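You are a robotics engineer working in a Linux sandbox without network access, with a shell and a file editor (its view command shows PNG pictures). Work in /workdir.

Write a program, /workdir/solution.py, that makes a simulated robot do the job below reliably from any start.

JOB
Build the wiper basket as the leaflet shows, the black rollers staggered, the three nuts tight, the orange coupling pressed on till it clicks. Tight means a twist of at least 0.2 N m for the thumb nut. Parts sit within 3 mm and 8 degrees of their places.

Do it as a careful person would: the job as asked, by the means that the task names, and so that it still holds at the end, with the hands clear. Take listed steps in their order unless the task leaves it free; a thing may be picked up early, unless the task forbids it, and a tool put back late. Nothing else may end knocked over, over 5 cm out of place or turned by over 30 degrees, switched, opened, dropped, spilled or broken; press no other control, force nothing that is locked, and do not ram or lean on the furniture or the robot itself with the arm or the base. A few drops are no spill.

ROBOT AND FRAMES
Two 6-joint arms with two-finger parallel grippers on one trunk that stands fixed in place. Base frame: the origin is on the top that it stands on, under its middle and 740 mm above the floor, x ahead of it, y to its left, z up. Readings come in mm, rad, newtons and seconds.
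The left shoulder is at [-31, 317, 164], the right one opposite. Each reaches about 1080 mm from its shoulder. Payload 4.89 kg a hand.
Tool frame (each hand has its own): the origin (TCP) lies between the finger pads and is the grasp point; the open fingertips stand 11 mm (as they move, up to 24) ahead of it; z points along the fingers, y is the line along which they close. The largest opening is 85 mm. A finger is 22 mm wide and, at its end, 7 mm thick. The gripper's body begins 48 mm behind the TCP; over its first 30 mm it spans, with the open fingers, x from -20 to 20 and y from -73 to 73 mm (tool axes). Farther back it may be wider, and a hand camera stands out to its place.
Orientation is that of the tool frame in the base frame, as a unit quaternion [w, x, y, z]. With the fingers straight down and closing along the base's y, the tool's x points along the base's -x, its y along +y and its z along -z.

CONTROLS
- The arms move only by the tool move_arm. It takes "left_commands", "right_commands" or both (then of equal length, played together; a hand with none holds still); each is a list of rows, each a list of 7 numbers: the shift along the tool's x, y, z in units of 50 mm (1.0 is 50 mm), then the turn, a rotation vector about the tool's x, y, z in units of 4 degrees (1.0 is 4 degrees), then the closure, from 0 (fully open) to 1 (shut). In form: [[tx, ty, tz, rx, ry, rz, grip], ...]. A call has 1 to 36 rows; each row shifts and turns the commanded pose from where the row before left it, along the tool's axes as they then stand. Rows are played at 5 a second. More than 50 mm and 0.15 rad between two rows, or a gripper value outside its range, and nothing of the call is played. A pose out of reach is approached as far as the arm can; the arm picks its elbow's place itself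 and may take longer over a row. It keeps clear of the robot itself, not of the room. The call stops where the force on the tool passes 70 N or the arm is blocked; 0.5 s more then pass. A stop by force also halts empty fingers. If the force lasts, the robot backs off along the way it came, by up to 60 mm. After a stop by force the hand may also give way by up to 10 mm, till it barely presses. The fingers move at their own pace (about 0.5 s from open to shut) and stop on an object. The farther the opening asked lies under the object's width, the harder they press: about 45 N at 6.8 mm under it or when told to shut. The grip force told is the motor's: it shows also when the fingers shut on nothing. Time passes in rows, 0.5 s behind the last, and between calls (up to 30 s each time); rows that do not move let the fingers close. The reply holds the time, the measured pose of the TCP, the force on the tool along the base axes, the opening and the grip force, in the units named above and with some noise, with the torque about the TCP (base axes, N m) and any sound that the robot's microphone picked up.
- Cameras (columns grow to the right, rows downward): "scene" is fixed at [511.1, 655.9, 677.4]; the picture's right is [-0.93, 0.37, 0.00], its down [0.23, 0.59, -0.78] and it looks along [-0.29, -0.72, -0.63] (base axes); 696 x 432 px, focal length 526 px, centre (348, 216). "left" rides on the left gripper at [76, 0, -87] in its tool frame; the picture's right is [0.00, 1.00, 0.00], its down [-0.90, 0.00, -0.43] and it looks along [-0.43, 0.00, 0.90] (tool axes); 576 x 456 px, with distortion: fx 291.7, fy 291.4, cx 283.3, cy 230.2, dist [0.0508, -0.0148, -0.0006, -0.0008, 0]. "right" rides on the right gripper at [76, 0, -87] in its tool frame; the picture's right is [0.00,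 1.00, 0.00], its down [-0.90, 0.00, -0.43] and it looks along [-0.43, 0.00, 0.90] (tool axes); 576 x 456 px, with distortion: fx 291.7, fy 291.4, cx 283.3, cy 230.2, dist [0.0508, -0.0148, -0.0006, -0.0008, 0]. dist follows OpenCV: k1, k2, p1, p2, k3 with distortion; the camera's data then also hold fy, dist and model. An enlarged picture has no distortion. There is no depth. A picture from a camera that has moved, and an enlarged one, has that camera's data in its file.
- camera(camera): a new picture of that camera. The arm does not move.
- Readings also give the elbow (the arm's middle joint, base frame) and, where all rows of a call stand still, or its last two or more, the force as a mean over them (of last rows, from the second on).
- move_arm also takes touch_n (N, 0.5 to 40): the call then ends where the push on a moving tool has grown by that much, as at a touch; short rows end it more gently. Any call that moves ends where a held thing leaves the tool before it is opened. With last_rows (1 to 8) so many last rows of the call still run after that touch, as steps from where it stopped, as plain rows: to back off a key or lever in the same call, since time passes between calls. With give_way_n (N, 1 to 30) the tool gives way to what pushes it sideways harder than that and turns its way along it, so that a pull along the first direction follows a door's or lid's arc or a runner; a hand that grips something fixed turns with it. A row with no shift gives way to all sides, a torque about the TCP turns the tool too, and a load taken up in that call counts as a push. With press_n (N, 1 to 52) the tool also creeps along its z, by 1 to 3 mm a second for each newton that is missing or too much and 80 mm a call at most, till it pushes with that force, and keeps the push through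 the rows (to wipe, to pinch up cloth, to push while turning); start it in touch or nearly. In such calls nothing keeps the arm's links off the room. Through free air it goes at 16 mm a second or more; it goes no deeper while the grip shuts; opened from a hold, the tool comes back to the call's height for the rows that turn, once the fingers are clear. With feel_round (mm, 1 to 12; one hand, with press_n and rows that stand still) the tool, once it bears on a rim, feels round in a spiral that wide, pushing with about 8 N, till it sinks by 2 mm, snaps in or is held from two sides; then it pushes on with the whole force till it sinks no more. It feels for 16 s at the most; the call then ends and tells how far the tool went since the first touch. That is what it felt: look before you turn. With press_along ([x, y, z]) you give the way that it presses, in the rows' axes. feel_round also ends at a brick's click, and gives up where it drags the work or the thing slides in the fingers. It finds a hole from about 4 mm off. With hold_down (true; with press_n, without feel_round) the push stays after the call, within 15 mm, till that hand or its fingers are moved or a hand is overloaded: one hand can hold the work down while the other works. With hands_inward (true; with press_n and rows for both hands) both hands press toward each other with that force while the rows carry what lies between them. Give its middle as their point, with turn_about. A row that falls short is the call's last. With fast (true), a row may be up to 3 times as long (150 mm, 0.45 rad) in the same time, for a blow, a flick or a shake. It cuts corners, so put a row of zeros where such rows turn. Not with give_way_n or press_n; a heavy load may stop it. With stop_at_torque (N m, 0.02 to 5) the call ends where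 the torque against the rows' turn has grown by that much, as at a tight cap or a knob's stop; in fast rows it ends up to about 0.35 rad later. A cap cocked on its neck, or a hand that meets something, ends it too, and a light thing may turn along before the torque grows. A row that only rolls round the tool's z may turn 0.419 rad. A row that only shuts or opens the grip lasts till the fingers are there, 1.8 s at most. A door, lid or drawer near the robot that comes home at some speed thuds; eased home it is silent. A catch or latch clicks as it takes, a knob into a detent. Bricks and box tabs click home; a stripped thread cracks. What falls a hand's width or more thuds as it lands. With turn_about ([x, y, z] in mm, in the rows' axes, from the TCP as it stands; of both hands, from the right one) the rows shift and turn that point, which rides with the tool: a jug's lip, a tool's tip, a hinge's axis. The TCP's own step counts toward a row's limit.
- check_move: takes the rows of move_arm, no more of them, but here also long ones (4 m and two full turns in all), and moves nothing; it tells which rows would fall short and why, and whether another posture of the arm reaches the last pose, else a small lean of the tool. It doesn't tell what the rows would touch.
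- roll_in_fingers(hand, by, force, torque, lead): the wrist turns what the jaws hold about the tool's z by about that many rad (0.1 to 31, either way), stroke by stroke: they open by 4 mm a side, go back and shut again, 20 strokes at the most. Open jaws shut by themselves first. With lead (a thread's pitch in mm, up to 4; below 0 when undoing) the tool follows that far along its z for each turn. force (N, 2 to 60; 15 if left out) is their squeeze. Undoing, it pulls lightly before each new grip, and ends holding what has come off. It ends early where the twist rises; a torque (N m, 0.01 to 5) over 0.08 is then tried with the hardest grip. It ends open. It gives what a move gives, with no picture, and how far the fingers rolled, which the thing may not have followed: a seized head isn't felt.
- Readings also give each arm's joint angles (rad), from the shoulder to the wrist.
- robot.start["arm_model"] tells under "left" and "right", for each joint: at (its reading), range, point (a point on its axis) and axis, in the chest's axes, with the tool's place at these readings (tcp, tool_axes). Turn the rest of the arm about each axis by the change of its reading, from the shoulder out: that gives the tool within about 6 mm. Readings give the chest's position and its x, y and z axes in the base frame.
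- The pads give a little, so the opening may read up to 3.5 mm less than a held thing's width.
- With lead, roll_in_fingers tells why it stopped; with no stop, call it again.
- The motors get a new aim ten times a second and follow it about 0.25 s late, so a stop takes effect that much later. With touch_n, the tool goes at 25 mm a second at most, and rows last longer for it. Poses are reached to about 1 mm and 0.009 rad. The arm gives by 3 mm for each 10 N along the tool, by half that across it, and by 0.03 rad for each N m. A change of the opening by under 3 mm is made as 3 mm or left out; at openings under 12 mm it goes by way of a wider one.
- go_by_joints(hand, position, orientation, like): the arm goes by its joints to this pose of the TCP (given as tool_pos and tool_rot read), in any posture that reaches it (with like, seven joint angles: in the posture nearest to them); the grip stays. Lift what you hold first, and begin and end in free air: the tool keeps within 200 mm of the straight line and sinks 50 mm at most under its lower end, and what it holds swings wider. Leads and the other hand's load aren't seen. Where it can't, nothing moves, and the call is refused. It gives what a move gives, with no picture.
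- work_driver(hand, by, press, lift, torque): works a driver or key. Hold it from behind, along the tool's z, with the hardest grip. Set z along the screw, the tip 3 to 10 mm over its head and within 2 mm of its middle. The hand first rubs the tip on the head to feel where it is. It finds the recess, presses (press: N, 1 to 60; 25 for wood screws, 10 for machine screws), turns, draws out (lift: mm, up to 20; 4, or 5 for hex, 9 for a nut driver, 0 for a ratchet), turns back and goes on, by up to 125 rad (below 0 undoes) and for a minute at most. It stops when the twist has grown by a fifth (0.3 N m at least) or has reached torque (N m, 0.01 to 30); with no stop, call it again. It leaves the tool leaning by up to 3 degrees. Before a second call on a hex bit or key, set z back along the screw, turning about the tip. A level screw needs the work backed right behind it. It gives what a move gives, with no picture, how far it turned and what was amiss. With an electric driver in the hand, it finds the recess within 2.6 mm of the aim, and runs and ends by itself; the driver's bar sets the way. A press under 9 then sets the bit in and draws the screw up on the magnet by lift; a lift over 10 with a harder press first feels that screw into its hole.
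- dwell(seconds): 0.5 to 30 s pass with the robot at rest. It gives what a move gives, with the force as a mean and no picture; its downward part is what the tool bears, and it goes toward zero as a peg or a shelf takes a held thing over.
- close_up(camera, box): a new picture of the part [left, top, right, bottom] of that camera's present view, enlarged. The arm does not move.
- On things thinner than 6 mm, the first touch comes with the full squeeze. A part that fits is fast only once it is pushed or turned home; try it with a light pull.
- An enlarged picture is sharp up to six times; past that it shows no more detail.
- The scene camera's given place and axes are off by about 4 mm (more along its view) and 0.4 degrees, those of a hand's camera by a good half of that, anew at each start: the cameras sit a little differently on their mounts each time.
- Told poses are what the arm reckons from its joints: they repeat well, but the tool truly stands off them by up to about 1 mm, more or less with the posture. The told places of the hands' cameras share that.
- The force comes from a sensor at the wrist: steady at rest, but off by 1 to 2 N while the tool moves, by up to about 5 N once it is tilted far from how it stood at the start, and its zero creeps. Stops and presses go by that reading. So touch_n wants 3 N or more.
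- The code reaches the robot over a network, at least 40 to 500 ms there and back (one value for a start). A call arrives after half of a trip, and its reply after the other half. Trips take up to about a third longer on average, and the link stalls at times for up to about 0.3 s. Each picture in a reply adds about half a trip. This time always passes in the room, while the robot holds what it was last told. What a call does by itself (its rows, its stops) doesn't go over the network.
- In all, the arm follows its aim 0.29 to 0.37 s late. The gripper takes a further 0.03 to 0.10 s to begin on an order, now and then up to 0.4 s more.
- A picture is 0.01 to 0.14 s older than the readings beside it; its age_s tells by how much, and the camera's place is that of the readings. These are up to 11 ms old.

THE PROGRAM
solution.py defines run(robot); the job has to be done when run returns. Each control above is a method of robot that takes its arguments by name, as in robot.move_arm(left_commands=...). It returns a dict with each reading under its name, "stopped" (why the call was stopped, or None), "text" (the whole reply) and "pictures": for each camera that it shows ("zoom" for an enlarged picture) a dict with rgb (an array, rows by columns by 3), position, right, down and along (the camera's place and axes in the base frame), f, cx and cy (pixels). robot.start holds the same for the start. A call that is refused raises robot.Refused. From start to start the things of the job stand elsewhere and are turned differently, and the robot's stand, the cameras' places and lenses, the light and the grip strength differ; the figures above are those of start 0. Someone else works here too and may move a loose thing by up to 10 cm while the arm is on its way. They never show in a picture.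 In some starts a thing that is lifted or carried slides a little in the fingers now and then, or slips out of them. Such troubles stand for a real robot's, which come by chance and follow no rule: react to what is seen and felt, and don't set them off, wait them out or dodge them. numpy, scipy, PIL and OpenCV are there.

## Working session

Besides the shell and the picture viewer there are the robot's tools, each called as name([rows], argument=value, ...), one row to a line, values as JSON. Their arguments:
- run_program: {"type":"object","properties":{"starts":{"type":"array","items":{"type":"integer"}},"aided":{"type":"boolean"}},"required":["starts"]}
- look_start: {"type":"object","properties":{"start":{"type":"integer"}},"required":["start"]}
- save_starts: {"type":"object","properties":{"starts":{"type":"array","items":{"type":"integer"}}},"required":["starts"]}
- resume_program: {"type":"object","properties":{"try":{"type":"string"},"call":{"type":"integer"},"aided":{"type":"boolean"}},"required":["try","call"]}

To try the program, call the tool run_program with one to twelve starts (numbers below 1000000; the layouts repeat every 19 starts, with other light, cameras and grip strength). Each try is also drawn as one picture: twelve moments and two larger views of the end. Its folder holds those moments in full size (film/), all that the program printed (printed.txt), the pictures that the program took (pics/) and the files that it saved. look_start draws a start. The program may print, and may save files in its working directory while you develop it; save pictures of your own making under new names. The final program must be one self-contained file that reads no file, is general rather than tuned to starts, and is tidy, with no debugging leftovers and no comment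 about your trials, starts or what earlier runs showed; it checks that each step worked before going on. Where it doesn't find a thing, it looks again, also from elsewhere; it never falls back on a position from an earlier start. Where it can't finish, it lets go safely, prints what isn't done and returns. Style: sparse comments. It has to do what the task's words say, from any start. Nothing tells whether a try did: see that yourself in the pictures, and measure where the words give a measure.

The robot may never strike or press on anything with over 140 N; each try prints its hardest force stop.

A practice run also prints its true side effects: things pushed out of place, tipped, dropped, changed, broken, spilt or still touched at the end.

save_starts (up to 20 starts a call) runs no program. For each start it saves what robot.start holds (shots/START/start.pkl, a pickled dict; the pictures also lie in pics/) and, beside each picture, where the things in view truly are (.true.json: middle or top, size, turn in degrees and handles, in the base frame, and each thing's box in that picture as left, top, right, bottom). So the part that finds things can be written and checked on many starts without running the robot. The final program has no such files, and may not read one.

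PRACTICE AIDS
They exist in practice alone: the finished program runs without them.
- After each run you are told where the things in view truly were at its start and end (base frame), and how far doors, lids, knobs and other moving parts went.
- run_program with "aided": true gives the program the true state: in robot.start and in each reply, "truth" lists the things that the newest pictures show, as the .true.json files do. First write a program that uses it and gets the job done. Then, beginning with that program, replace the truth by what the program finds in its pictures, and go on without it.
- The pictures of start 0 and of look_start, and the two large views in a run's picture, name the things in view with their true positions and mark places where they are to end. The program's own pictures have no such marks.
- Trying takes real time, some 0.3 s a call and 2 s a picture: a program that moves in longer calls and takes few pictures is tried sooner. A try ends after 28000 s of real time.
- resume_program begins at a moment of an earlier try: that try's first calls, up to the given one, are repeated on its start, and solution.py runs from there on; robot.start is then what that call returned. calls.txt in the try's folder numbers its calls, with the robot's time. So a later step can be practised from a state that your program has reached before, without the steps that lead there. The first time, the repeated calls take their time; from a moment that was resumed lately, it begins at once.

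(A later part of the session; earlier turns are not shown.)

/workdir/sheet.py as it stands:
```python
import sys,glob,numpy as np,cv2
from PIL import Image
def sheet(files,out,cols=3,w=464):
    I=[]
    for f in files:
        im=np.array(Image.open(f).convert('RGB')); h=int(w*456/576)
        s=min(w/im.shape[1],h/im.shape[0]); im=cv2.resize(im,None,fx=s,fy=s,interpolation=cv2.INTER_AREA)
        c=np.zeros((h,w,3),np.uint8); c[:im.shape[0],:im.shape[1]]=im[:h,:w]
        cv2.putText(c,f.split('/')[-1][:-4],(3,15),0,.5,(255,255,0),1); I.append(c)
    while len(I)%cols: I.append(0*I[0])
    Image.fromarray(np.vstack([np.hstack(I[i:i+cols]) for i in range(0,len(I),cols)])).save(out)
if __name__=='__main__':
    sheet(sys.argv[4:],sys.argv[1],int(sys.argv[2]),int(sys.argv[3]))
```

```bash
cd /workdir && cat src/2_motion.py src/3_parts.py
```

```text
# ---------------------------------------------------------------- motion

class Room:
    """What the arms have to keep clear of."""

    def __init__(self):
        self.hands = []
        self.things = []
        self.basket = None
        self.leaflet = None

    def fixed_gap(self, s):
        x, y, z, r = np.moveaxis(s, -1, 0)
        gap = np.maximum(620 - np.abs(y), z - 280)
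        if self.leaflet is None:
            return (np.minimum.reduce([gap, 620 - x, x + 280]) - r).min(-1)
        foot, back = self.leaflet[:2], heading(self.leaflet[2])[:2]
        deep, aside = (s[..., :2] - foot) @ back, (s[..., :2] - foot) @ [-back[1], back[0]]
        board = np.maximum.reduce([0.45 * z - 0.89 * deep, -deep, np.abs(aside) - 210, z - 266, deep - 200])
        wall = 620 - x if back[0] > 0 else x + 280
        return (np.minimum.reduce([gap, board, wall]) - r).min(-1)

    def slack(self, hand, poses, gap=None, load=None, skip=None):
        """For each pose, the room that is left beyond the safety margins; below zero it is not safe."""
        arm = Posture(hand.side, poses)
        tool = arm.carry(hand_spheres(hand.gap if gap is None else gap))
        floor = (tool[..., 2] - tool[..., 3]).min(-1) - (270 if self.leaflet is None else 0)
        own = [gap_between(tool, arm.trunk[:, :2]) - 10, gap_between(tool, arm.trunk[:, 2:]) - 21,
               gap_between(arm.wrist, arm.trunk) - 28, gap_between(tool, arm.forearm) - 20]
        if load is not None:
            tool = np.concatenate([tool, arm.carry(load)], 1)
            own.append(gap_between(arm.carry(load), arm.trunk) - 4)
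        whole = np.concatenate([tool, arm.wrist, arm.forearm, arm.trunk[:, 5:]], 1)
        loose = [post for thing in self.things if thing is not skip for post in thing.posts()]
        gaps = own + [3 * floor, gap_to_posts(tool, MAST_POSTS) - 6, gap_between(whole, MAST_POLE) - 12,
                      self.fixed_gap(whole) - 10, gap_to_posts(tool, loose) - 4]
        if self.basket is not None and skip is not self.basket:
            gaps.append(gap_to_posts(tool, self.basket.posts()) - 2)
        gaps += [gap_between(whole, other.spheres()) - 30 for other in self.hands if other is not hand]
        return np.where(arm.ok, np.min(gaps, 0), -99.0)


def stride(a, b):
    """The length of a step between two poses, with turns counted at the camera's radius."""
    return max(norm(b[:3] - a[:3]), 150 * np.hypot(b[3] - a[3], 1.5 * (b[4] - a[4])))


def line(a, b, spacing=10.0):
    return np.linspace(a, b, int(stride(a, b) / spacing) + 2)


class Hand:
    def __init__(self, robot, name, room):
        self.robot, self.name, self.room, self.side = robot, name, room, SIDE[name]
        self.asked_gap = FULL_GAP
        self.held = None
        self.mount = np.zeros(6)
        self.note(robot.start)
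        self.aim = (self.position, self.axes)
        room.hands.append(self)

    def note(self, reply):
        self.reply = reply
        w, x, y, z = reply[self.name + '_tool_rot']
        self.position = np.array(reply[self.name + '_tool_pos'], float)
        self.axes = Rotation.from_quat([x, y, z, w]).as_matrix()
        self.pose = pose_of(self.position, self.axes)
        self.gap = float(np.clip(reply[self.name + '_finger_gap'], 0, FULL_GAP))
        self.force = np.array(reply.get(self.name + '_mean force', reply[self.name + '_contact_force']), float)
        self.torque = np.array(reply[self.name + '_wrist_torque'], float)

    def call(self, control, **arguments):
        """Runs a control that leaves the tool where it likes."""
        self.note(getattr(self.robot, control)(**arguments))
        self.aim = (self.position, self.axes)
        return self.reply

    def spheres(self):
        return Posture(self.side, self.pose).spheres(self.gap)[0]

    def load(self):
        return None if self.held is None else self.held.spheres()

    def rows(self, poses):
        rows, (position, axes) = [], self.aim
        for pose in poses:
            ahead = tool_axes(pose)
            spin = Rotation.from_matrix(axes.T @ ahead).as_rotvec()
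            rows.append([*map(float, axes.T @ (pose[:3] - position) / 50), *map(float, spin / (4 * DEG)),
                         1 - self.asked_gap / FULL_GAP])
            position, axes = pose[:3], ahead
        return rows

    def play(self, poses, **options):
        """Plays one row for each pose; tells why the call stopped, if it did."""
        self.note(self.robot.move_arm(**{self.name + '_commands': self.rows(poses)}, **options))
        self.aim = (poses[-1][:3], tool_axes(poses[-1]))
        off = norm(self.aim[0] - self.position) + 100 * norm(self.aim[1] - self.axes).max()
        if self.reply['stopped'] or 'press_n' in options or off > 3:
            self.aim = (self.position, self.axes)
        return self.reply['stopped']

    def aimed(self):
        pose = pose_of(*self.aim)
        pose[3] = self.pose[3] + wrap(pose[3] - self.pose[3])
        return pose

    def follow(self, waypoints, pace=None, **options):
        """Goes straight from one waypoint to the next, easing in and out."""
        pace = pace or (36.0 if self.held is None else 26.0)
        calls, last = [[]], self.aimed()
        for goal in waypoints:
            need = max(norm(goal[:3] - last[:3]) / pace, np.hypot(*(goal - last)[3:]) / 0.135)
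            pieces = int(need / 30) + 1
            for start, end in zip(*(lambda p: (p[:-1], p[1:]))(np.linspace(last, goal, pieces + 1))):
                count = int(np.ceil(need / pieces)) + (2 if need > 0.3 else 1)
                ramp = np.minimum(np.minimum(np.arange(1, count + 1), np.arange(count, 0, -1)), 3)
                if ramp.max() * need / pieces > ramp.sum():
                    ramp = np.r_[ramp[:count // 2], ramp.max(), ramp[count // 2:]]
                if len(calls[-1]) + len(ramp) > 35:
                    calls.append([])
                calls[-1] += list(start + np.outer(np.cumsum(ramp) / ramp.sum(), end - start))
            last = goal
        for poses in calls:
            stopped = self.play(poses + poses[-1:], **options)
            if stopped:
                return stopped
            if norm(poses[-1][:3] - self.position) > 6 or abs(wrap(poses[-1][3] - self.pose[3])) > 0.06:
                return 'fell short'
        return None

    def near(self, pose):
        """The pose with its yaw unwound toward the present one."""
        pose = np.array(pose, float)
        pose[3] = self.pose[3] + wrap(pose[3] - self.pose[3])
        return pose

    def straight(self, pose, **options):
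        return self.follow([self.near(pose)], **options)

    def set_gap(self, gap):
        self.asked_gap = float(np.clip(gap, 0, FULL_GAP))
        return self.play([self.aimed()] * 2)

    def passable(self, waypoints, spare):
        poses = np.concatenate([line(a, b) for a, b in zip(waypoints, waypoints[1:])])
        arm = Posture(self.side, poses)
        if np.abs(np.diff(arm.roll)).max() > 1:
            return False
        slack = self.room.slack(self, poses, load=self.load())
        way = np.r_[0, np.cumsum([stride(a, b) for a, b in zip(poses, poses[1:])])]
        ends = np.minimum(slack[0] - 1.5 + 0.15 * np.maximum(way - 60, 0),
                          max(slack[-1], 0) - 1.5 + 0.15 * np.maximum(way[-1] - way - 60, 0))
        return bool(np.all(slack >= np.minimum(spare, np.minimum(ends, np.maximum(ends, spare)))))

    def route(self, goal):
        """Waypoints of a clear way to the goal, or None."""
        start, goal = self.aimed(), self.near(goal)
        other = goal - [0, 0, 0, np.copysign(2 * PI, goal[3] - start[3]), 0]
        rolls = Posture(self.side, np.concatenate([line(start, goal, 30)])).roll
        goals = [goal, other] if np.abs(np.diff(rolls)).max() < 1 else [other, goal]
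        low = max(start[2], goal[2])
        levels = [low] + [z for z in (110, 160, 215, 270, 330) if z > low + 15]
        chance = np.random.default_rng(0)

        def at(pose, z):
            return shifted(pose, [0, 0, z - pose[2]])

        def ways():
            for end in goals:
                yield [end]
                for z in levels:
                    yield [at(start, z), at(end, z), end]
            for i in range(120):
                end, z = goals[i % 4 == 3], chance.uniform(low, max(low, 340))
                via = at(start + (end - start) * chance.uniform(0, 1, 5), z)
                via[:2] += chance.normal(0, 70, 2)
                yield [at(start, z), via, at(end, z), end]

        for way in ways():
            if self.passable([start] + way, 10):
                return [b for a, b in zip([start] + way, way) if stride(a, b) > 0.01] or [goal]
        return None

    def travel(self, goal):
        way = self.route(goal)
        if way is None:
            raise Trouble(f'the {self.name} hand has no clear way')
        stopped = self.follow(way)
        if stopped:
            raise Trouble(f'the {self.name} hand was stopped: {stopped}')


# ---------------------------------------------------------------- the parts

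ROD_CIRCLE = 36.5
RING_TOP = 14.0
SHOULDER = 130.0
STUD_TOP = 146.0


def roller_outline(length):
    return [(5.5, 2.5), (8, 0), (11.8, 0), (12.8, 1), (12.8, length - 1), (11.8, length), (8, length),
            (5.5, length - 2.5)]


# Outlines (radius, height) of the turned parts, anticlockwise round the material.
OUTLINE = {
    'long roller': roller_outline(45),
    'short roller': roller_outline(25),
    'nut': [(3.1, 0), (6.5, 0), (6.5, 5), (13.1, 5), (13.1, 16), (3.5, 16), (3.1, 15.6)],
    'coupling': [(0, 0), (12.5, 0), (12.5, 23), (11.5, 24), (6.5, 24), (6.5, 31), (0, 31)],
    'plate': [(0, 0), (49, 0), (49, 4), (11, 4), (11, 27), (10, 28), (6, 28), (6, 38.5), (4.5, 40), (0, 40)],
    'frame': [(22, 0), (49, 0), (49, 13), (48, RING_TOP), (23, RING_TOP), (22, 13)],
    'hole': [(3.5, 4)],
    'rod': [(0, RING_TOP), (5, RING_TOP), (5, SHOULDER), (3, SHOULDER), (3, 144.3), (2, STUD_TOP), (0, STUD_TOP)],
}
HEIGHT = {kind: max(z for _, z in outline) for kind, outline in OUTLINE.items()}
RADIUS = {kind: max(r for r, _ in outline) for kind, outline in OUTLINE.items()}
COLOUR = {'long roller': 'pale', 'short roller': 'dark', 'nut': 'brass', 'coupling': 'orange', 'plate': 'pale',
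          'frame': 'pale'}
KIT = {'frame': 1, 'plate': 1, 'long roller': 6, 'short roller': 3, 'nut': 3, 'coupling': 1}
TRIAD = np.arange(3) * 2 * PI / 3


class Thing:
    """A part and its pose: origin is the middle of its underside, the z of axes runs up through it."""

    def __init__(self, kind, origin, axes=None):
        self.kind = kind
        self.origin = np.array(origin, float)
        self.axes = np.eye(3) if axes is None else axes

    def at(self, height):
        return self.origin + height * self.axes[:, 2]

    def middle(self):
        return self.at(HEIGHT[self.kind] / 2)

    def upright(self):
        return self.axes[2, 2] > 0.9

    def moved(self, position, axes):
        """The same thing, taken out of the frame (position, axes)."""
        return Thing(self.kind, position + axes @ self.origin, axes @ self.axes)

    def within(self, position, axes):
        """The same thing, told in the frame (position, axes)."""
        return self.moved(-axes.T @ position, axes.T)

    def posts(self):
        x, y, z = self.origin
        if self.kind == 'frame':
            return [(x, y, 49, 0, STUD_TOP)]
        if self.kind == 'plate' and self.upright():
            return [(x, y, 49, z, z + 4), (x, y, 11, z, z + 28), (x, y, 6, z, z + 40)]
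        if self.upright():
            return [(x, y, RADIUS[self.kind], z, z + HEIGHT[self.kind])]
        return [(x, y, r + 2, z - r, z + r) for x, y, z, r in self.spheres()]

    def spheres(self):
        r, h = RADIUS[self.kind], HEIGHT[self.kind]
        if self.kind != 'plate':
            return chain(self.at(min(r - 3, h / 2)), self.at(max(h - r + 3, h / 2)), r + 0.5, 3)
        rim = heading(np.arange(20) * PI / 10)
        local = np.concatenate([44 * rim, 24 * rim[::2]]) + 2 * UP
        return np.c_[self.origin + local @ self.axes.T, np.full(len(local), 6.0)]

    def solids(self):
        """The turned pieces that it consists of, each with its place in the thing's own frame."""
        extra = {'frame': 'rod', 'plate': 'hole'}.get(self.kind)
        return [(self.kind, np.zeros(3))] + [(extra, ROD_CIRCLE * way) for way in heading(TRIAD) if extra]
```

```bash
cd /workdir && cat src/4_vision.py src/5_fit.py
```

```text
# ---------------------------------------------------------------- pictures

def ramp(value, low, high):
    return np.clip((value - low) / (high - low), 0, 1)


def sample(image, pixels):
    """Bilinear values of an image at an array of pixels; zero outside it."""
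    flat = np.clip(pixels, -9, 9999).reshape(-1, 2).astype(np.float32)
    width = 4096 if len(flat) > 4096 else max(len(flat), 1)
    padded = np.zeros((-(-max(len(flat), 1) // width) * width, 2), np.float32)
    padded[:len(flat)] = flat
    values = cv2.remap(image, padded.reshape(-1, width, 2), None, cv2.INTER_LINEAR)
    return values.reshape((-1,) + image.shape[2:])[:len(flat)].reshape(pixels.shape[:-1] + image.shape[2:])


class View:
    """A picture with its camera. mount corrects the camera's told place: a shift and a turn in its own axes."""

    def __init__(self, picture, mount=(0, 0, 0, 0, 0, 0), blockers=None):
        self.rgb = np.asarray(picture['rgb'], np.float32)
        self.told = (np.array(picture['position'], float),
                     Rotation.from_matrix(np.array([picture[k] for k in ('right', 'down', 'along')]).T).as_matrix())
        self.focal = np.array([picture['f'], picture.get('fy', picture['f'])])
        self.centre = np.array([picture['cx'], picture['cy']])
        self.dist = picture.get('dist')
        self.blockers = blockers
        self.fingers = self.load = None
        self.cache = {}
        self.remount(mount)

    def remount(self, mount):
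        position, axes = self.told
        self.position, self.axes = position + axes @ mount[:3], axes @ turn(mount[3:])

    def depth(self, points):
        return (points - self.position) @ self.axes[:, 2]

    def project(self, points):
        local = (points - self.position) @ self.axes
        flat = np.clip(local[..., :2] / np.maximum(local[..., 2:], 1), -1.6, 1.6)
        if self.dist is not None:
            k1, k2, p1, p2, k3 = self.dist
            x, y = flat[..., 0], flat[..., 1]
            q = x * x + y * y
            gain = 1 + q * (k1 + q * (k2 + q * k3))
            flat = np.stack([x * gain + 2 * p1 * x * y + p2 * (q + 2 * x * x),
                             y * gain + 2 * p2 * x * y + p1 * (q + 2 * y * y)], -1)
        return flat * self.focal + self.centre

    def clear(self):
        """One where the robot does not stand in the way."""
        if 'clear' not in self.cache:
            mask = np.ones(self.rgb.shape[:2], np.float32)
            for *centre, radius in self.blockers if self.blockers is not None else []:
                sight = centre - self.position
                if self.depth(np.array(centre)) > radius + 3:
                    a = unit(np.cross(sight, [0.3, 0.5, 0.8]))
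                    rim = heading(np.arange(16) * PI / 8) @ [a, np.cross(unit(sight), a), a]
                    outline = self.project(centre + (radius + 2) * rim)
                    cv2.fillConvexPoly(mask, cv2.convexHull(outline.astype(np.int32)), 0)
            self.cache['clear'] = mask
        return self.cache['clear']

    def free_sight(self, points):
        """Which points lie in the picture, with neither the fingers nor what they hold in the way."""
        pixels = self.project(points)
        free = np.all((pixels > 4) & (pixels < np.array(self.rgb.shape[1::-1]) - 5), -1)
        if self.fingers is not None:
            position, axes, gap = self.fingers
            eye, local = (self.position - position) @ axes, (points - position) @ axes
            rays = local[:, None] + np.linspace(0.01, 0.9, 60)[:, None] * (eye - local)[:, None]
            x, y, z = np.abs(rays[..., 0]), np.abs(rays[..., 1]) - gap / 2, rays[..., 2] - tip_reach(gap)
            finger = (x < 12) & (y > -0.5) & (y < 15) & (z < 1)
            linkage = (x < 20.5) & (y > -3) & (y < 45) & (z < -35)
            free &= ~(finger | linkage).any(1)
        if self.load is not None:
            free &= ~hidden_by(self.load, points, self.position)
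        return free

    def colours(self):
        """How well each pixel fits the bench and the parts' colours, judged against the bench's blue."""
        if 'colours' not in self.cache:
            red, green, blue = np.moveaxis(np.log(cv2.GaussianBlur(self.rgb, (0, 0), 0.7) + 6), -1, 0)
            cool, light = blue - red, (red + green + blue) / 3
            bluish = (cool > 0.17) & (self.clear() > 0) & (light > 3.6)
            if bluish.mean() < 0.02:
                bluish = cool >= np.quantile(cool, 0.9)
            tint = np.median(cool[bluish])
            hue = ramp(cool, 0.3 * tint, 0.58 * tint)
            weight = np.float32((hue > 0.9) & (light > np.median(light[bluish]) - 0.7))
            shade = light - ((cv2.blur(weight * light, (61, 61)) + 0.01 * np.median(light[bluish]))
                             / (cv2.blur(weight, (61, 61)) + 0.01))
            orange = ramp(red - green, 0.3, 0.5)
            brass = ramp(green - blue + np.median((blue - green)[bluish]), 0.24, 0.34) * (1 - orange)
            dark = ramp(-shade, 0.35, 0.65)
            other = np.maximum(1 - hue, ramp(shade, 0.4, 0.6))
            pale = other * (1 - orange) * (1 - brass) * (1 - dark)
            self.cache['colours'] = {
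                'bench': (1 - other) * (1 - ramp(-shade, 0.6, 0.9)), 'orange': orange, 'pale': pale,
                'brass': np.maximum(brass, 0.5 * pale * ramp(red, 5.4, 5.5)),
                'dark': np.maximum(dark, other * ramp(-shade, -0.1, 0.2)) * (1 - orange) * (1 - brass)}
        return self.cache['colours']

    def shows(self, colour, points):
        """For each row of points, the mean fit of a colour and the share of them that is in view."""
        pixels = self.project(points)
        seen = sample(self.clear(), pixels) * (self.depth(points) > 1)
        fit = sample(np.float32(self.colours()[colour]), pixels)
        return (fit * seen).sum(-1) / np.maximum(seen.sum(-1), 1e-3), seen.mean(-1)


# ---------------------------------------------------------------- finding things

def grid(x0, x1, y0, y1, step, z=0.0):
    x, y = np.meshgrid(np.arange(x0, x1, step), np.arange(y0, y1, step), indexing='ij')
    return np.stack([x, y, np.full(x.shape, z)], -1)


def bench_map(views, points):
    """The share of the views that show bare bench at these points, and how many views see them."""
    fits, seen = np.moveaxis([view.shows('bench', points[..., None, :]) for view in views], 1, 0)
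    return (fits * seen).sum(0) / np.maximum(seen.sum(0), 1e-3), seen.sum(0)


def find_leaflet(views):
    """The middle of the leaflet's lower edge, the direction into it and the x of the wall behind it."""
    xs = np.arange(-400.0, 700, 5)
    points = grid(-400, 700, -600, 600, 5.0)
    fit, seen = bench_map(views, points)
    bare = np.float32(fit * (seen > 0.5))
    ahead = bare[(xs > 440) & (xs < 600)].sum() > bare[(xs > -260) & (xs < -100)].sum()
    known = np.float32(np.minimum(seen, 1) * (2 * fit - 1))
    along, ends = np.linspace(-200, 200, 41), np.array([-235, -228, -221, 221, 228, 235.0])
    outer = np.r_[np.c_[np.full(41, -7.0), along], np.c_[np.full(6, 8.0), ends]]
    inner = np.r_[np.c_[np.full(41, 7.0), along], np.c_[np.full(41, 30.0), 0.9 * along]]
    feet = (grid(270, 480, -260, 260, 4.0) if ahead else grid(-190, 0, -260, 260, 4.0)).reshape(-1, 3)[:, :2]
    best = (-np.inf, None)
    for angle in np.arange(-22, 23, 2) * DEG + (0 if ahead else PI):
        spin = turn(angle * UP)[:2, :2]
        score = sum(sign * sample(known, ((feet[:, None] + marks @ spin.T - [-400, -600]) / 5)[..., ::-1]).mean(-1)
                    for sign, marks in ((1, outer), (-1, inner)))
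        if score.max() > best[0]:
            best = (score.max(), np.r_[feet[score.argmax()], angle])
    if best[0] < 0.7:
        return None
    front = xs[(bare > 0.6).sum(1) >= 20].max()
    return np.r_[best[1], 625 if ahead else np.clip(front - 690, -400, -280)]


def silhouette_score(views, kind, middles, axes, length):
    """How well the views show a cylinder of this kind's colour, with bench round it, at each of the places."""
    radius, total, weight = RADIUS[kind], 0, 0.25
    for view in views:
        sight = unit(middles - view.position)
        first = unit(np.cross(sight, [0.6, 0.8, 0.0]))
        ways = np.einsum('kj,jnc->nkc', heading(np.arange(16) * PI / 8)[:, :2], [first, np.cross(sight, first)])
        axis = axes[:, None]
        lengthwise = dot(ways, axis)[..., None]
        rim = (middles[:, None] + np.clip(20 * lengthwise, -1, 1) * axis * length / 2
               + radius * unit(ways - lengthwise * axis))
        margin = 7 if radius > 20 else 3.2
        bare, seen = view.shows('bench', rim - margin * ways)
        colour, _ = view.shows(COLOUR[kind], rim - (margin + 3) * ways)
        around, seen_around = view.shows('bench', rim + (margin + 1) * ways)
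        score = (1 - bare) * ramp(colour, 0.1, 0.8) * ramp(around, 0.15, 0.95)
        if radius > 20:
            hole, _ = view.shows('bench', middles[:, None] + 9 * ways)
            score = score * (ramp(hole, 0.1, 0.5) if kind == 'frame' else 1 - ramp(hole, 0.2, 0.6))
        trust = ramp(seen, 0.5, 0.9) * ramp(seen_around, 0.3, 0.7) * ramp(-sight[:, 2], 0.2, 0.8)
        trust = trust * np.minimum(1.5 * view.focal[0] / norm(middles - view.position), 1)
        total, weight = total + trust * score, weight + trust
    return total / weight


# Where the bulk of a standing part lies: the height of its middle, and its length.
BULK = {'long roller': (22.5, 45), 'short roller': (12.5, 25), 'nut': (10.5, 11), 'coupling': (12, 24),
        'plate': (3, 2), 'frame': (12, 4)}


def find_things(views, wanted, taken, area=(-90, 450, -440, 440)):
    """Standing parts in the views, the likeliest first: at most wanted[kind] of a kind, none on a taken place."""
    hits = []
    for kind in (kind for kind, count in wanted.items() if count > 0):
        height, length = BULK[kind]
        cells = grid(*area, 2.0, height)
        size = int(RADIUS[kind] * 0.8) | 1
        hint = np.max([cv2.blur(np.float32(view.shows(COLOUR[kind], cells[..., None, :])[0]), (size, size))
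                       for view in views], 0)
        cells = cells[hint > 0.4]
        score = silhouette_score(views, kind, cells, np.broadcast_to(UP, cells.shape), length)
        while len(cells) and score.max() > 0.38:
            distance = norm(cells - cells[score.argmax()])
            near = (distance < 8) & (score > 0.85 * score.max())
            hits.append((score.max(), Thing(kind, cells[near].mean(0) * [1, 1, 0])))
            cells, score = cells[distance > RADIUS[kind]], score[distance > RADIUS[kind]]
    found = []
    for score, thing in sorted(hits, key=lambda hit: -hit[0]):
        apart = all(norm((thing.origin - other.middle())[:2]) > RADIUS[thing.kind] + RADIUS[other.kind] - 4
                    for other in found + taken)
        if apart and sum(other.kind == thing.kind for other in found) < wanted[thing.kind]:
            thing.score = score
            found.append(thing)
    return found


# ---------------------------------------------------------------- measuring things by their edges

def cross_section(outline):
    """The material of a turned piece on a 0.1 mm raster (height by radius), a hair smaller than it is."""
    mask = np.zeros((1500, 520), np.uint8)
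    cv2.fillPoly(mask, [np.int32(np.round(10 * np.array(outline))) + [0, 10]], 1)
    return cv2.erode(mask, np.ones((5, 5), np.uint8)) > 0


SECTION = {kind: cross_section(outline) for kind, outline in OUTLINE.items()}


def hidden_by(thing, points, eye):
    """Which of the points (base frame) the thing hides from the eye."""
    steps = np.r_[0.5, 1, 1.6, 2.4, np.arange(3.5, 170, 2.5)]
    rays = (points[:, None] + steps[:, None] * unit(eye - points)[:, None] - thing.origin) @ thing.axes
    hidden = np.zeros(len(points), bool)
    for kind, place in thing.solids():
        local = rays - place
        row = np.clip(local[..., 2] * 10 + 10.5, 0, 1499).astype(int)
        column = np.clip(np.hypot(local[..., 0], local[..., 1]) * 10 + 0.5, 0, 519).astype(int)
        hidden |= SECTION[kind][row, column].any(1)
    return hidden


def visible_edges(thing, view, only=None):
    """Points on the edges that the view should show, and the edges' directions, in the thing's own frame."""
    eye = (view.position - thing.origin) @ thing.axes
    points, ways = [], []
    for kind, place in thing.solids():
        if only is not None and not only(kind, place):
            continue
        outline = OUTLINE[kind]
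        for (r, z), (r2, z2) in zip(outline, outline[1:] + outline[:1]):
            if r > 0:
                angles = np.linspace(0, 2 * PI, int(np.clip(7 * r, 28, 130)), endpoint=False)
                points.append(place + r * heading(angles) + z * UP)
                ways.append(heading(angles + PI / 2))
            sight = eye - place
            if r == r2 and 0 < r < norm(sight[:2]) and z2 > z + 2:
                heights = np.linspace(z + 0.7, z2 - 0.7, int(np.clip(z2 - z, 4, 30)))[:, None]
                for sign in (-1, 1):
                    side = heading(np.arctan2(sight[1], sight[0]) + sign * np.arccos(r / norm(sight[:2])))
                    points.append(place + r * side + heights * UP)
                    ways.append(np.tile(UP, (len(heights), 1)))
    points, ways = np.concatenate(points), np.concatenate(ways)
    world = thing.origin + points @ thing.axes.T
    keep = (world[:, 2] > -1) & view.free_sight(world)
    keep[keep] = ~hidden_by(thing, world[keep], view.position)
    return points[keep], ways[keep]


def edge_pixels(thing, view, points, ways):
    pixels = view.project(thing.origin + points @ thing.axes.T)
    along = unit(view.project(thing.origin + (points + 0.1 * ways) @ thing.axes.T) - pixels)
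    return pixels, along[:, ::-1] * [1, -1]


def edge_strength(view, pixels, normals, blur):
    """The colour step across each normal, in units of the picture's grain."""
    if blur not in view.cache:
        smooth = cv2.GaussianBlur(np.sqrt(view.rgb + 4), (0, 0), blur)
        slopes = [cv2.Sobel(smooth, cv2.CV_32F, *order, ksize=3) / 8 for order in ((1, 0), (0, 1))]
        grain = max(np.median(norm(slopes[0][::3, ::3])), 0.035 / blur)
        view.cache[blur] = [slope / grain for slope in slopes]
    across, down = (sample(slope, pixels) for slope in view.cache[blur])
    return norm(across * normals[..., :1] + down * normals[..., 1:])


def scale_of(thing, view):
    """Pixels per mm at the thing."""
    return view.focal[0] / max(view.depth(thing.middle()), 30)


def search(thing, view, shifts, only=None):
    """Moves the thing by the shift at which its edges fit the view best; gives that fit."""
    points, ways = visible_edges(thing, view, only)
    if len(points) < 10:
        return 0.0
    step = len(points) // 300 + 1
    points, ways = points[::step], ways[::step]
    normals = edge_pixels(thing, view, points, ways)[1]
    pixels = view.project(thing.origin + shifts[:, None] + points @ thing.axes.T)
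    blur = max(round(0.45 * scale_of(thing, view)), 1)
    strength = edge_strength(view, pixels, normals, blur)
    stray = edge_strength(view, pixels, normals[:, ::-1] * [1, -1], blur)
    score = (np.maximum(strength - 1.5 * stray, 0) / (strength + 8)).mean(1)
    thing.origin = thing.origin + shifts[score.argmax()]
    return score.max()


def match(thing, view, points, ways, reach):
    """For each edge point, the picture's edge within about reach pixels: pixels, normals and weights."""
    pixels, normals = edge_pixels(thing, view, points, ways)
    offsets = np.arange(-int(2.5 * reach) - 2, int(2.5 * reach) + 3.0)
    ray = pixels[:, None] + offsets[:, None] * normals[:, None]
    along = normals[:, None, ::-1] * [1.5, -1.5]
    profile = np.mean([edge_strength(view, ray + k * along, normals[:, None], 1.2) for k in (-1, 0, 1)], 0)
    before, here, after = profile[:, :-2], profile[:, 1:-1], profile[:, 2:]
    peak = (here > before) & (here >= after)
    place = offsets[1:-1] + 0.5 * (after - before) / np.where(peak, 2 * here - before - after, 1) * peak
    weights = peak * ramp(here, 2.0, 5.0) * (0.5 + here / (2 * here + 30) * 2) * np.exp(-0.5 * (place / reach) ** 2)
    total = weights.sum(1)
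    offset = (weights * place).sum(1) / np.maximum(total, 1e-9)
    return pixels + offset[:, None] * normals, normals, np.minimum(total, 1)


def least_squares(residuals, spread, rounds=2):
    """Gauss-Newton from zero; spread tells how far each unknown is expected to stray."""
    spread = np.asarray(spread, float)
    x = np.zeros(len(spread))
    for _ in range(rounds):
        error = residuals(x * spread)
        slope = np.array([residuals((x + 1e-3 * e) * spread) - error for e in np.eye(len(x))]).T / 1e-3
        x -= np.linalg.solve(slope.T @ slope + np.eye(len(x)), slope.T @ error + x)
    return x * spread


def nudged(thing, change):
    """Origin and axes after a shift and a turn about the thing's middle, both in the base frame."""
    spin = turn(change[3:])
    return thing.middle() + change[:3] + spin @ (thing.origin - thing.middle()), spin @ thing.axes


def misfit(origin, axes, view, points, targets, normals, weights):
    return np.sqrt(weights) * dot(view.project(origin + points @ axes.T) - targets, normals)


SLIDE = np.array([[5, 0, 0, 0, 0, 0], [0, 5, 0, 0, 0, 0]], float)
SLIDE_AND_SPIN = np.vstack([SLIDE, [0, 0, 0, 0, 0, 0.1]])


def refine(thing, view, freedoms, only=None, reach=1.2):
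    """Fits the thing to the view's edges along the freedoms (rows of shift and turn); gives the share that fits."""
    scale = scale_of(thing, view)
    for i, pixels in enumerate(np.geomspace(max(reach * scale, 1.3), 1.3, 10)):
        if i % 5 == 0:
            points, ways = visible_edges(thing, view, only)
            if len(points) < 10:
                return 0.0
        pairs = (points, *match(thing, view, points, ways, pixels))
        change = least_squares(lambda x: misfit(*nudged(thing, x @ freedoms), view, *pairs), np.ones(len(freedoms)), 1)
        thing.origin, thing.axes = nudged(thing, change @ freedoms)
    thing.pairs = pairs
    return float(pairs[-1].mean())


def best_spin(thing, view, only=None):
    """Turns a three-fold thing about its axis to where its edges fit best."""
    start, best = thing.axes, (-1, None)
    for angle in np.arange(-60, 60, 2.5) * DEG:
        thing.axes = start @ turn(angle * UP)
        best = max(best, (search(thing, view, np.zeros((1, 3)), only), angle))
    thing.axes = start @ turn(best[1] * UP)


def measure(thing, view, reach=12.0, spin=False):
    """Finds a thing that rests on the bench near its expected place; gives the share of its edges that fit."""
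    shifts = grid(-reach, reach + 0.1, -reach, reach + 0.1, 1.0).reshape(-1, 3)
    if spin:
        search(thing, view, shifts, lambda kind, place: kind == thing.kind)
        refine(thing, view, SLIDE, lambda kind, place: kind == thing.kind)
        best_spin(thing, view, lambda kind, place: kind != thing.kind)
    else:
        search(thing, view, shifts)
    round_thing = thing.upright() and len(thing.solids()) == 1
    return refine(thing, view, SLIDE if round_thing else SLIDE_AND_SPIN, reach=2.0 if spin else 1.2)
```

```bash
cd /workdir && cat exp.py build.sh ov.py dv.py tsurvey.py fake.py; ls runs runs/005_start2 runs/005_start2/pics; cat shots/2/pics/*scene.true.json | head -c 3500
```

```text
def run(robot):
    room=Room(); L=Hand(robot,'left',room); R=Hand(robot,'right',room)
    def park(h): h.travel([300,440*h.side,330,PI,0])
    for h in sorted((L,R),key=lambda h:-abs(h.pose[1])): park(h)
    robot.camera(camera='scene')
    for h in (L,R):
        s=h.side
        for pose in ([185,125*s,340,PI,0],[175,110*s,340,-s*PI/2,5*DEG],[150,-20*s,340,s*PI/2,-25*DEG]):
            try: h.travel(pose)
            except Trouble as e: print(e,pose)
            robot.camera(camera=h.name)
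        park(h)
#!/bin/bash
cd /workdir; cat src/[0-9]*.py "$@" > solution.py; python3 -m py_compile solution.py
def overlay(thing,view,only=None):
    im=np.clip(view.rgb,0,255).astype(np.uint8).copy()
    pts,ways=visible_edges(thing,view,only)
    if len(pts):
        w=match(thing,view,pts,ways,1.3)[2]
        for u,k in zip(edge_pixels(thing,view,pts,ways)[0],w):
            cv2.circle(im,(int(u[0]*16),int(u[1]*16)),14,(0,255,0) if k>.5 else (255,0,0),-1,cv2.LINE_AA,4)
    return im
import json,numpy as np,cv2
from PIL import Image
from scipy.optimize import minimize
from scipy.ndimage import map_coordinates,gaussian_filter
def load(f):
    p={k:(np.array(v) if isinstance(v,list) else v) for k,v in json.load(open(f+'.json')).items()}
    p['rgb']=np.array(Image.open(f+'.png').convert('RGB')); return p
def proj(p,P):
    d=np.asarray(P,float)-p['position']; z=d@p['along']
    return np.stack([p['cx']+p['f']*(d@p['right'])/z,p['cy']+p['f']*(d@p['down'])/z],-1)
def ray(p,u):
    d=p['along']+p['right']*(u[0]-p['cx'])/p['f']+p['down']*(u[1]-p['cy'])/p['f']; return d/np.linalg.norm(d)
def onz(p,u,z):
    d=ray(p,u); return p['position']+d*(z-p['position'][2])/d[2]
def onaxis(p,u,xy):
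    "height and lateral offset on the vertical plane through xy that faces the camera"
    n=np.r_[np.array(xy)-p['position'][:2],0]; n/=np.linalg.norm(n); d=ray(p,u)
    P=p['position']+d*((np.r_[xy,0]-p['position'])@n)/(d@n)
    return round(P[2],2), round((P[:2]-xy)@[n[1],-n[0]],2)
def circ(x,y,z,r,a0=0,a1=2*np.pi,n=90):
    a=np.linspace(a0,a1,n); return np.stack([x+r*np.cos(a),y+r*np.sin(a),z+0*a],-1)
def grad(p,s=1.2):
    I=p['rgb'].astype(float)
    return np.sqrt(sum(gaussian_filter(I[...,c],s,order=o)**2 for c in range(3) for o in((0,1),(1,0))))
def fitc(p,u,z,r,a=(0,2*np.pi)):
    P=onz(p,u,z); x=np.array([P[0],P[1],r])
    for s in (4,2,1):
        G=np.sqrt(grad(p,s))
        def f(x):
            U=proj(p,circ(x[0],x[1],z,x[2],*a)); return -map_coordinates(G,[U[:,1],U[:,0]],order=1).mean()
        x=minimize(f,x,method='Nelder-Mead',options=dict(initial_simplex=np.vstack([x,x+.3*np.eye(3)]))).x
    return x.round(2)
import sys,glob,json,pickle,time,os
exec(open('solution.py').read())
import dv
NAMES={'wiper frame':'frame','top plate':'plate','thumb nut':'nut','drive coupling':'coupling','long roller':'long roller','short roller':'short roller'}
def truth(s):
    T={}
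    for f in glob.glob(f'shots/{s}/pics/*.true.json'):
        for t in json.load(open(f))['things']: T[(t['name'],tuple(t['centre']))]=t
    return list(T.values())
def mastspheres():
    return np.concatenate([MAST_POLE]+[chain([x,y,z0+min(r,(z1-z0)/2)*.5],[x,y,z1-min(r,(z1-z0)/2)*.8],r,2) for x,y,r,z0,z1 in MAST_POSTS])
def views(run):
    V=[]
    for f in sorted(glob.glob(run+'/pics/*.png')):
        if '000_' in f or 'zoom' in f: continue
        p=dv.load(f[:-4]); poses={'left':[300,440,330,PI,0],'right':[300,-440,330,PI,0]}
        h=f.split('_')[-1][:-4]
        if h!='scene':
            z=.903*p['along']-.43*p['down']; R=np.array([np.cross(p['right'],z),p['right'],z]).T
            poses[h]=pose_of(p['position']-R@CAMERA_AT,R)
        V.append(View(p,blockers=np.concatenate([Posture(SIDE[k],poses[k]).spheres(85)[0] for k in SIDE]+[mastspheres()])))
    return V
if __name__=='__main__':
  for run in sorted(glob.glob('runs/007_start*')):
    s=int(run.split('start')[1]); V=views(run); V=[V[i] for i in (0,2,3,5,6)]; t=time.time()
    lf=find_leaflet(V); t1=time.time(); F=find_things(V,{k:v+2 for k,v in KIT.items()},[]); T=truth(s%19)
    L=[t for t in T if t['name']=='leaflet']
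    print(s,'leaflet',None if lf is None else (lf[:2]+96*heading(lf[2])[:2]).round(),None if lf is None else (round(lf[2]/DEG-90),lf[3]),[(l['centre'],l['yaw']) for l in L],round(t1-t,1),round(time.time()-t1,1))
    out=[]
    for f in F:
        d=min([norm(f.origin[:2]-t['centre'][:2]) for t in T if NAMES.get(t['name'])==f.kind]+[99])
        out.append(f'{f.kind[:2]}{f.score:.2f}/'+(f'{d:.0f}' if d<9 else f'?{f.origin[:2].round()}'))
    print('  ',len(F),' '.join(out))
import pickle,numpy as np
from scipy.spatial.transform import Rotation
class Fake:
    Refused=type('Refused',(Exception,),{})
    def __init__(s,k):
        s.start=pickle.load(open(f'shots/{k}/start.pkl','rb')); s.r=dict(s.start); s.n=0; s.t=0
        s.P={h:(np.array(s.r[h+'_tool_pos']),Rotation.from_quat(np.roll(s.r[h+'_tool_rot'],-1)).as_matrix()) for h in('left','right')}
    def move_arm(s,**k):
        s.r=dict(s.r); s.n+=1
        for h in('left','right'):
            rows=k.get(h+'_commands')
            if not rows: continue
            assert len(rows)<=36; s.t+=len(rows)*.2+.8
            p,R=s.P[h]
            for w in rows:
                w=np.array(w); assert np.linalg.norm(w[:3])<=1 and np.linalg.norm(w[3:6])*np.pi/45<=(.419 if np.abs(w[:5]).max()<1e-6 else .15) and 0<=w[6]<=1,w
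                p=p+R@w[:3]*50; R=R@Rotation.from_rotvec(w[3:6]*np.pi/45).as_matrix()
            s.P[h]=p,R; s.r[h+'_tool_pos']=list(p); s.r[h+'_tool_rot']=list(np.roll(Rotation.from_matrix(R).as_quat(),1)); s.r[h+'_finger_gap']=85*(1-rows[-1][6])
        return s.r
    def camera(s,**k): return s.start
runs:
002_start1
003_start2
004_start2
005_start2
006_start2
007_start0
007_start1
007_start11
007_start13
007_start14
007_start16
007_start3
007_start5

runs/005_start2:
calls.txt
film
film.png
pics
printed.txt
solution.py

runs/005_start2/pics:
000_left.json
000_left.png
000_right.json
000_right.png
000_scene.json
000_scene.png
008_zoom.json
008_zoom.png
009_zoom.json
009_zoom.png
011_zoom.json
011_zoom.png
014_zoom.json
014_zoom.png
015_zoom.json
015_zoom.png
019_zoom.json
019_zoom.png
026_zoom.json
026_zoom.png
028_zoom.json
028_zoom.png
033_zoom.json
033_zoom.png
037_zoom.json
037_zoom.png
{"time_s": 0.0, "things": [{"name": "wiper frame", "centre": [208.0, 20.0, 73.0], "size": [98.0, 98.0, 146.0], "yaw": -108.0, "tilt": 0, "foot_top_z": [0.0, 146.0], "box": [344, 228, 396, 294]}, {"name": "long roller", "centre": [314.0, 300.0, 23.0], "size": [26.0, 25.0, 45.0], "yaw": -93.0, "tilt": 0, "foot_top_z": [0.0, 45.0], "box": [232, 182, 249, 203]}, {"name": "long roller", "centre": [295.0, 171.0, 23.0], "size": [26.0, 25.0, 45.0], "yaw": -68.0, "tilt": 0, "foot_top_z": [0.0, 45.0], "box": [294, 202, 309, 222]}, {"name": "long roller", "centre": [216.0, 171.0, 23.0], "size": [26.0, 25.0, 45.0], "yaw": -79.0, "tilt": 0, "foot_top_z": [0.0, 45.0], "box": [285, 240, 301, 259]}, {"name": "short roller", "centre": [39.0, 268.0, 13.0], "size": [26.0, 25.0, 25.0], "yaw": -110.0, "tilt": 0, "foot_top_z": [0.0, 25.0], "box": [213, 324, 230, 341]}, {"name": "long roller", "centre":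 [15.0, 161.0, 23.0], "size": [26.0, 25.0, 45.0], "yaw": -102.0, "tilt": 0, "foot_top_z": [0.0, 45.0], "box": [266, 346, 283, 364]}, {"name": "long roller", "centre": [152.0, 179.0, 23.0], "size": [26.0, 25.0, 45.0], "yaw": -104.0, "tilt": 0, "foot_top_z": [0.0, 45.0], "box": [273, 271, 289, 290]}, {"name": "short roller", "centre": [96.0, 53.0, 13.0], "size": [26.0, 25.0, 25.0], "yaw": -85.0, "tilt": 0, "foot_top_z": [0.0, 25.0], "box": [335, 314, 349, 330]}, {"name": "top plate", "centre": [212.0, -176.0, 20.0], "size": [97.0, 98.0, 40.0], "yaw": -86.0, "tilt": 0, "foot_top_z": [0.0, 40.0], "box": [444, 260, 496, 310]}, {"name": "thumb nut", "centre": [100.0, -44.0, 8.0], "size": [27.0, 27.0, 16.0], "yaw": -106.0, "tilt": 0, "foot_top_z": [0.0, 16.0], "box": [386, 322, 401, 337]}, {"name": "thumb nut", "centre": [125.0, -174.0, 8.0], "size": [27.0, 27.0, 16.0], "yaw": -80.0, "tilt": 0, "foot_top_z": [0.0, 16.0], "box": [458, 321, 473, 337]}, {"name": "thumb nut", "centre": [66.0, -288.0, 8.0], "size": [27.0, 27.0, 16.0], "yaw": -125.0, "tilt": 0, "foot_top_z": [0.0, 16.0], "box": [517, 364, 529, 372]}, {"name": "drive coupling", "centre": [237.0, -309.0, 16.0], "size": [25.0, 25.0, 31.0], "yaw": -114.0, "tilt": 0, "foot_top_z": [0.0, 31.0], "box": [533, 275, 550, 291]}, {"name": "leaflet", "centre": [452.0, 27.0, 133.0], "size": [420.0, 193.0, 265.0], "yaw": -90.0, "tilt": 0, "foot_top_z": [0.0, 265.0], "box": [277, 41, 524, 216]}]}
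```

View /workdir/start0/pics/000_scene.png

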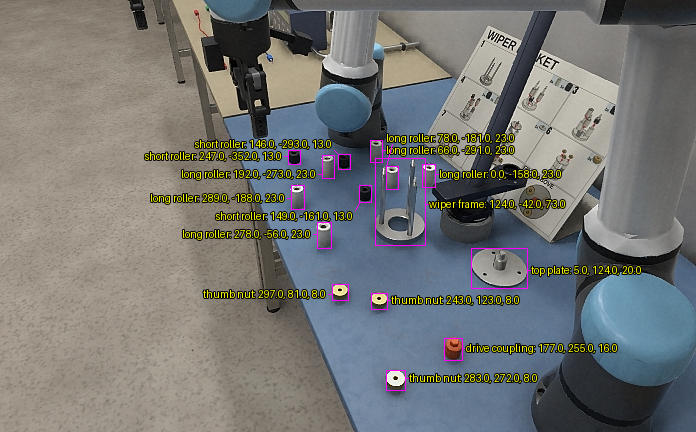

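```bash
cd /workdir && ls runs/00[2346]*/pics | grep png | tr '\n' ' '; ls view; cat runs/005_start2/calls.txt | cut -c1-150 | head -50; nproc; free -g
```

```text
000_left.png 000_right.png 000_scene.png 000_left.png 000_right.png 000_scene.png 001_zoom.png 002_zoom.png 003_zoom.png 004_zoom.png 005_zoom.png 006_zoom.png 007_zoom.png 008_zoom.png 009_zoom.png 010_zoom.png 011_zoom.png 012_zoom.png 000_left.png 000_right.png 000_scene.png 016_left.png 000_left.png 000_right.png 000_scene.png 056_left.png 057_zoom.png 060_left.png 061_zoom.png 064_left.png 065_zoom.png 067_left.png 068_zoom.png 071_zoom.png a.png
l0.png
l1.png
l2.png
m0.png
m12.png
m16.png
m4.png
m8.png
mast.png
ortho.png
1 3.2 s move_arm
2 5.3 s move_arm
3 8.1 s move_arm
4 11.8 s move_arm
5 13.6 s move_arm
6 13.8 s close_up
7 14.2 s close_up
8 16.7 s move_arm
9 16.9 s close_up
10 18.8 s move_arm
11 19.0 s close_up
12 19.4 s close_up
13 21.9 s move_arm
14 23.8 s move_arm
15 24.0 s close_up
16 26.1 s move_arm
17 29.8 s move_arm
18 33.5 s move_arm
19 35.4 s move_arm
20 35.8 s close_up
21 39.6 s move_arm
22 39.9 s close_up
23 43.1 s move_arm
24 45.8 s move_arm
25 47.6 s move_arm
26 47.8 s close_up
27 49.6 s move_arm
28 50.7 s move_arm
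29 51.0 s close_up
30 53.2 s move_arm
2
               total        used        free      shared  buff/cache   available
Mem:               3           0           3           0           0           3
Swap:              0           0           0
```

```bash
cd /workdir && python3 sheet.py view/a.png 4 480 runs/005_start2/pics/*zoom.png && python3 sheet.py view/b.png 4 480 runs/003_start2/pics/*zoom.png
```

```text
(no output)
```

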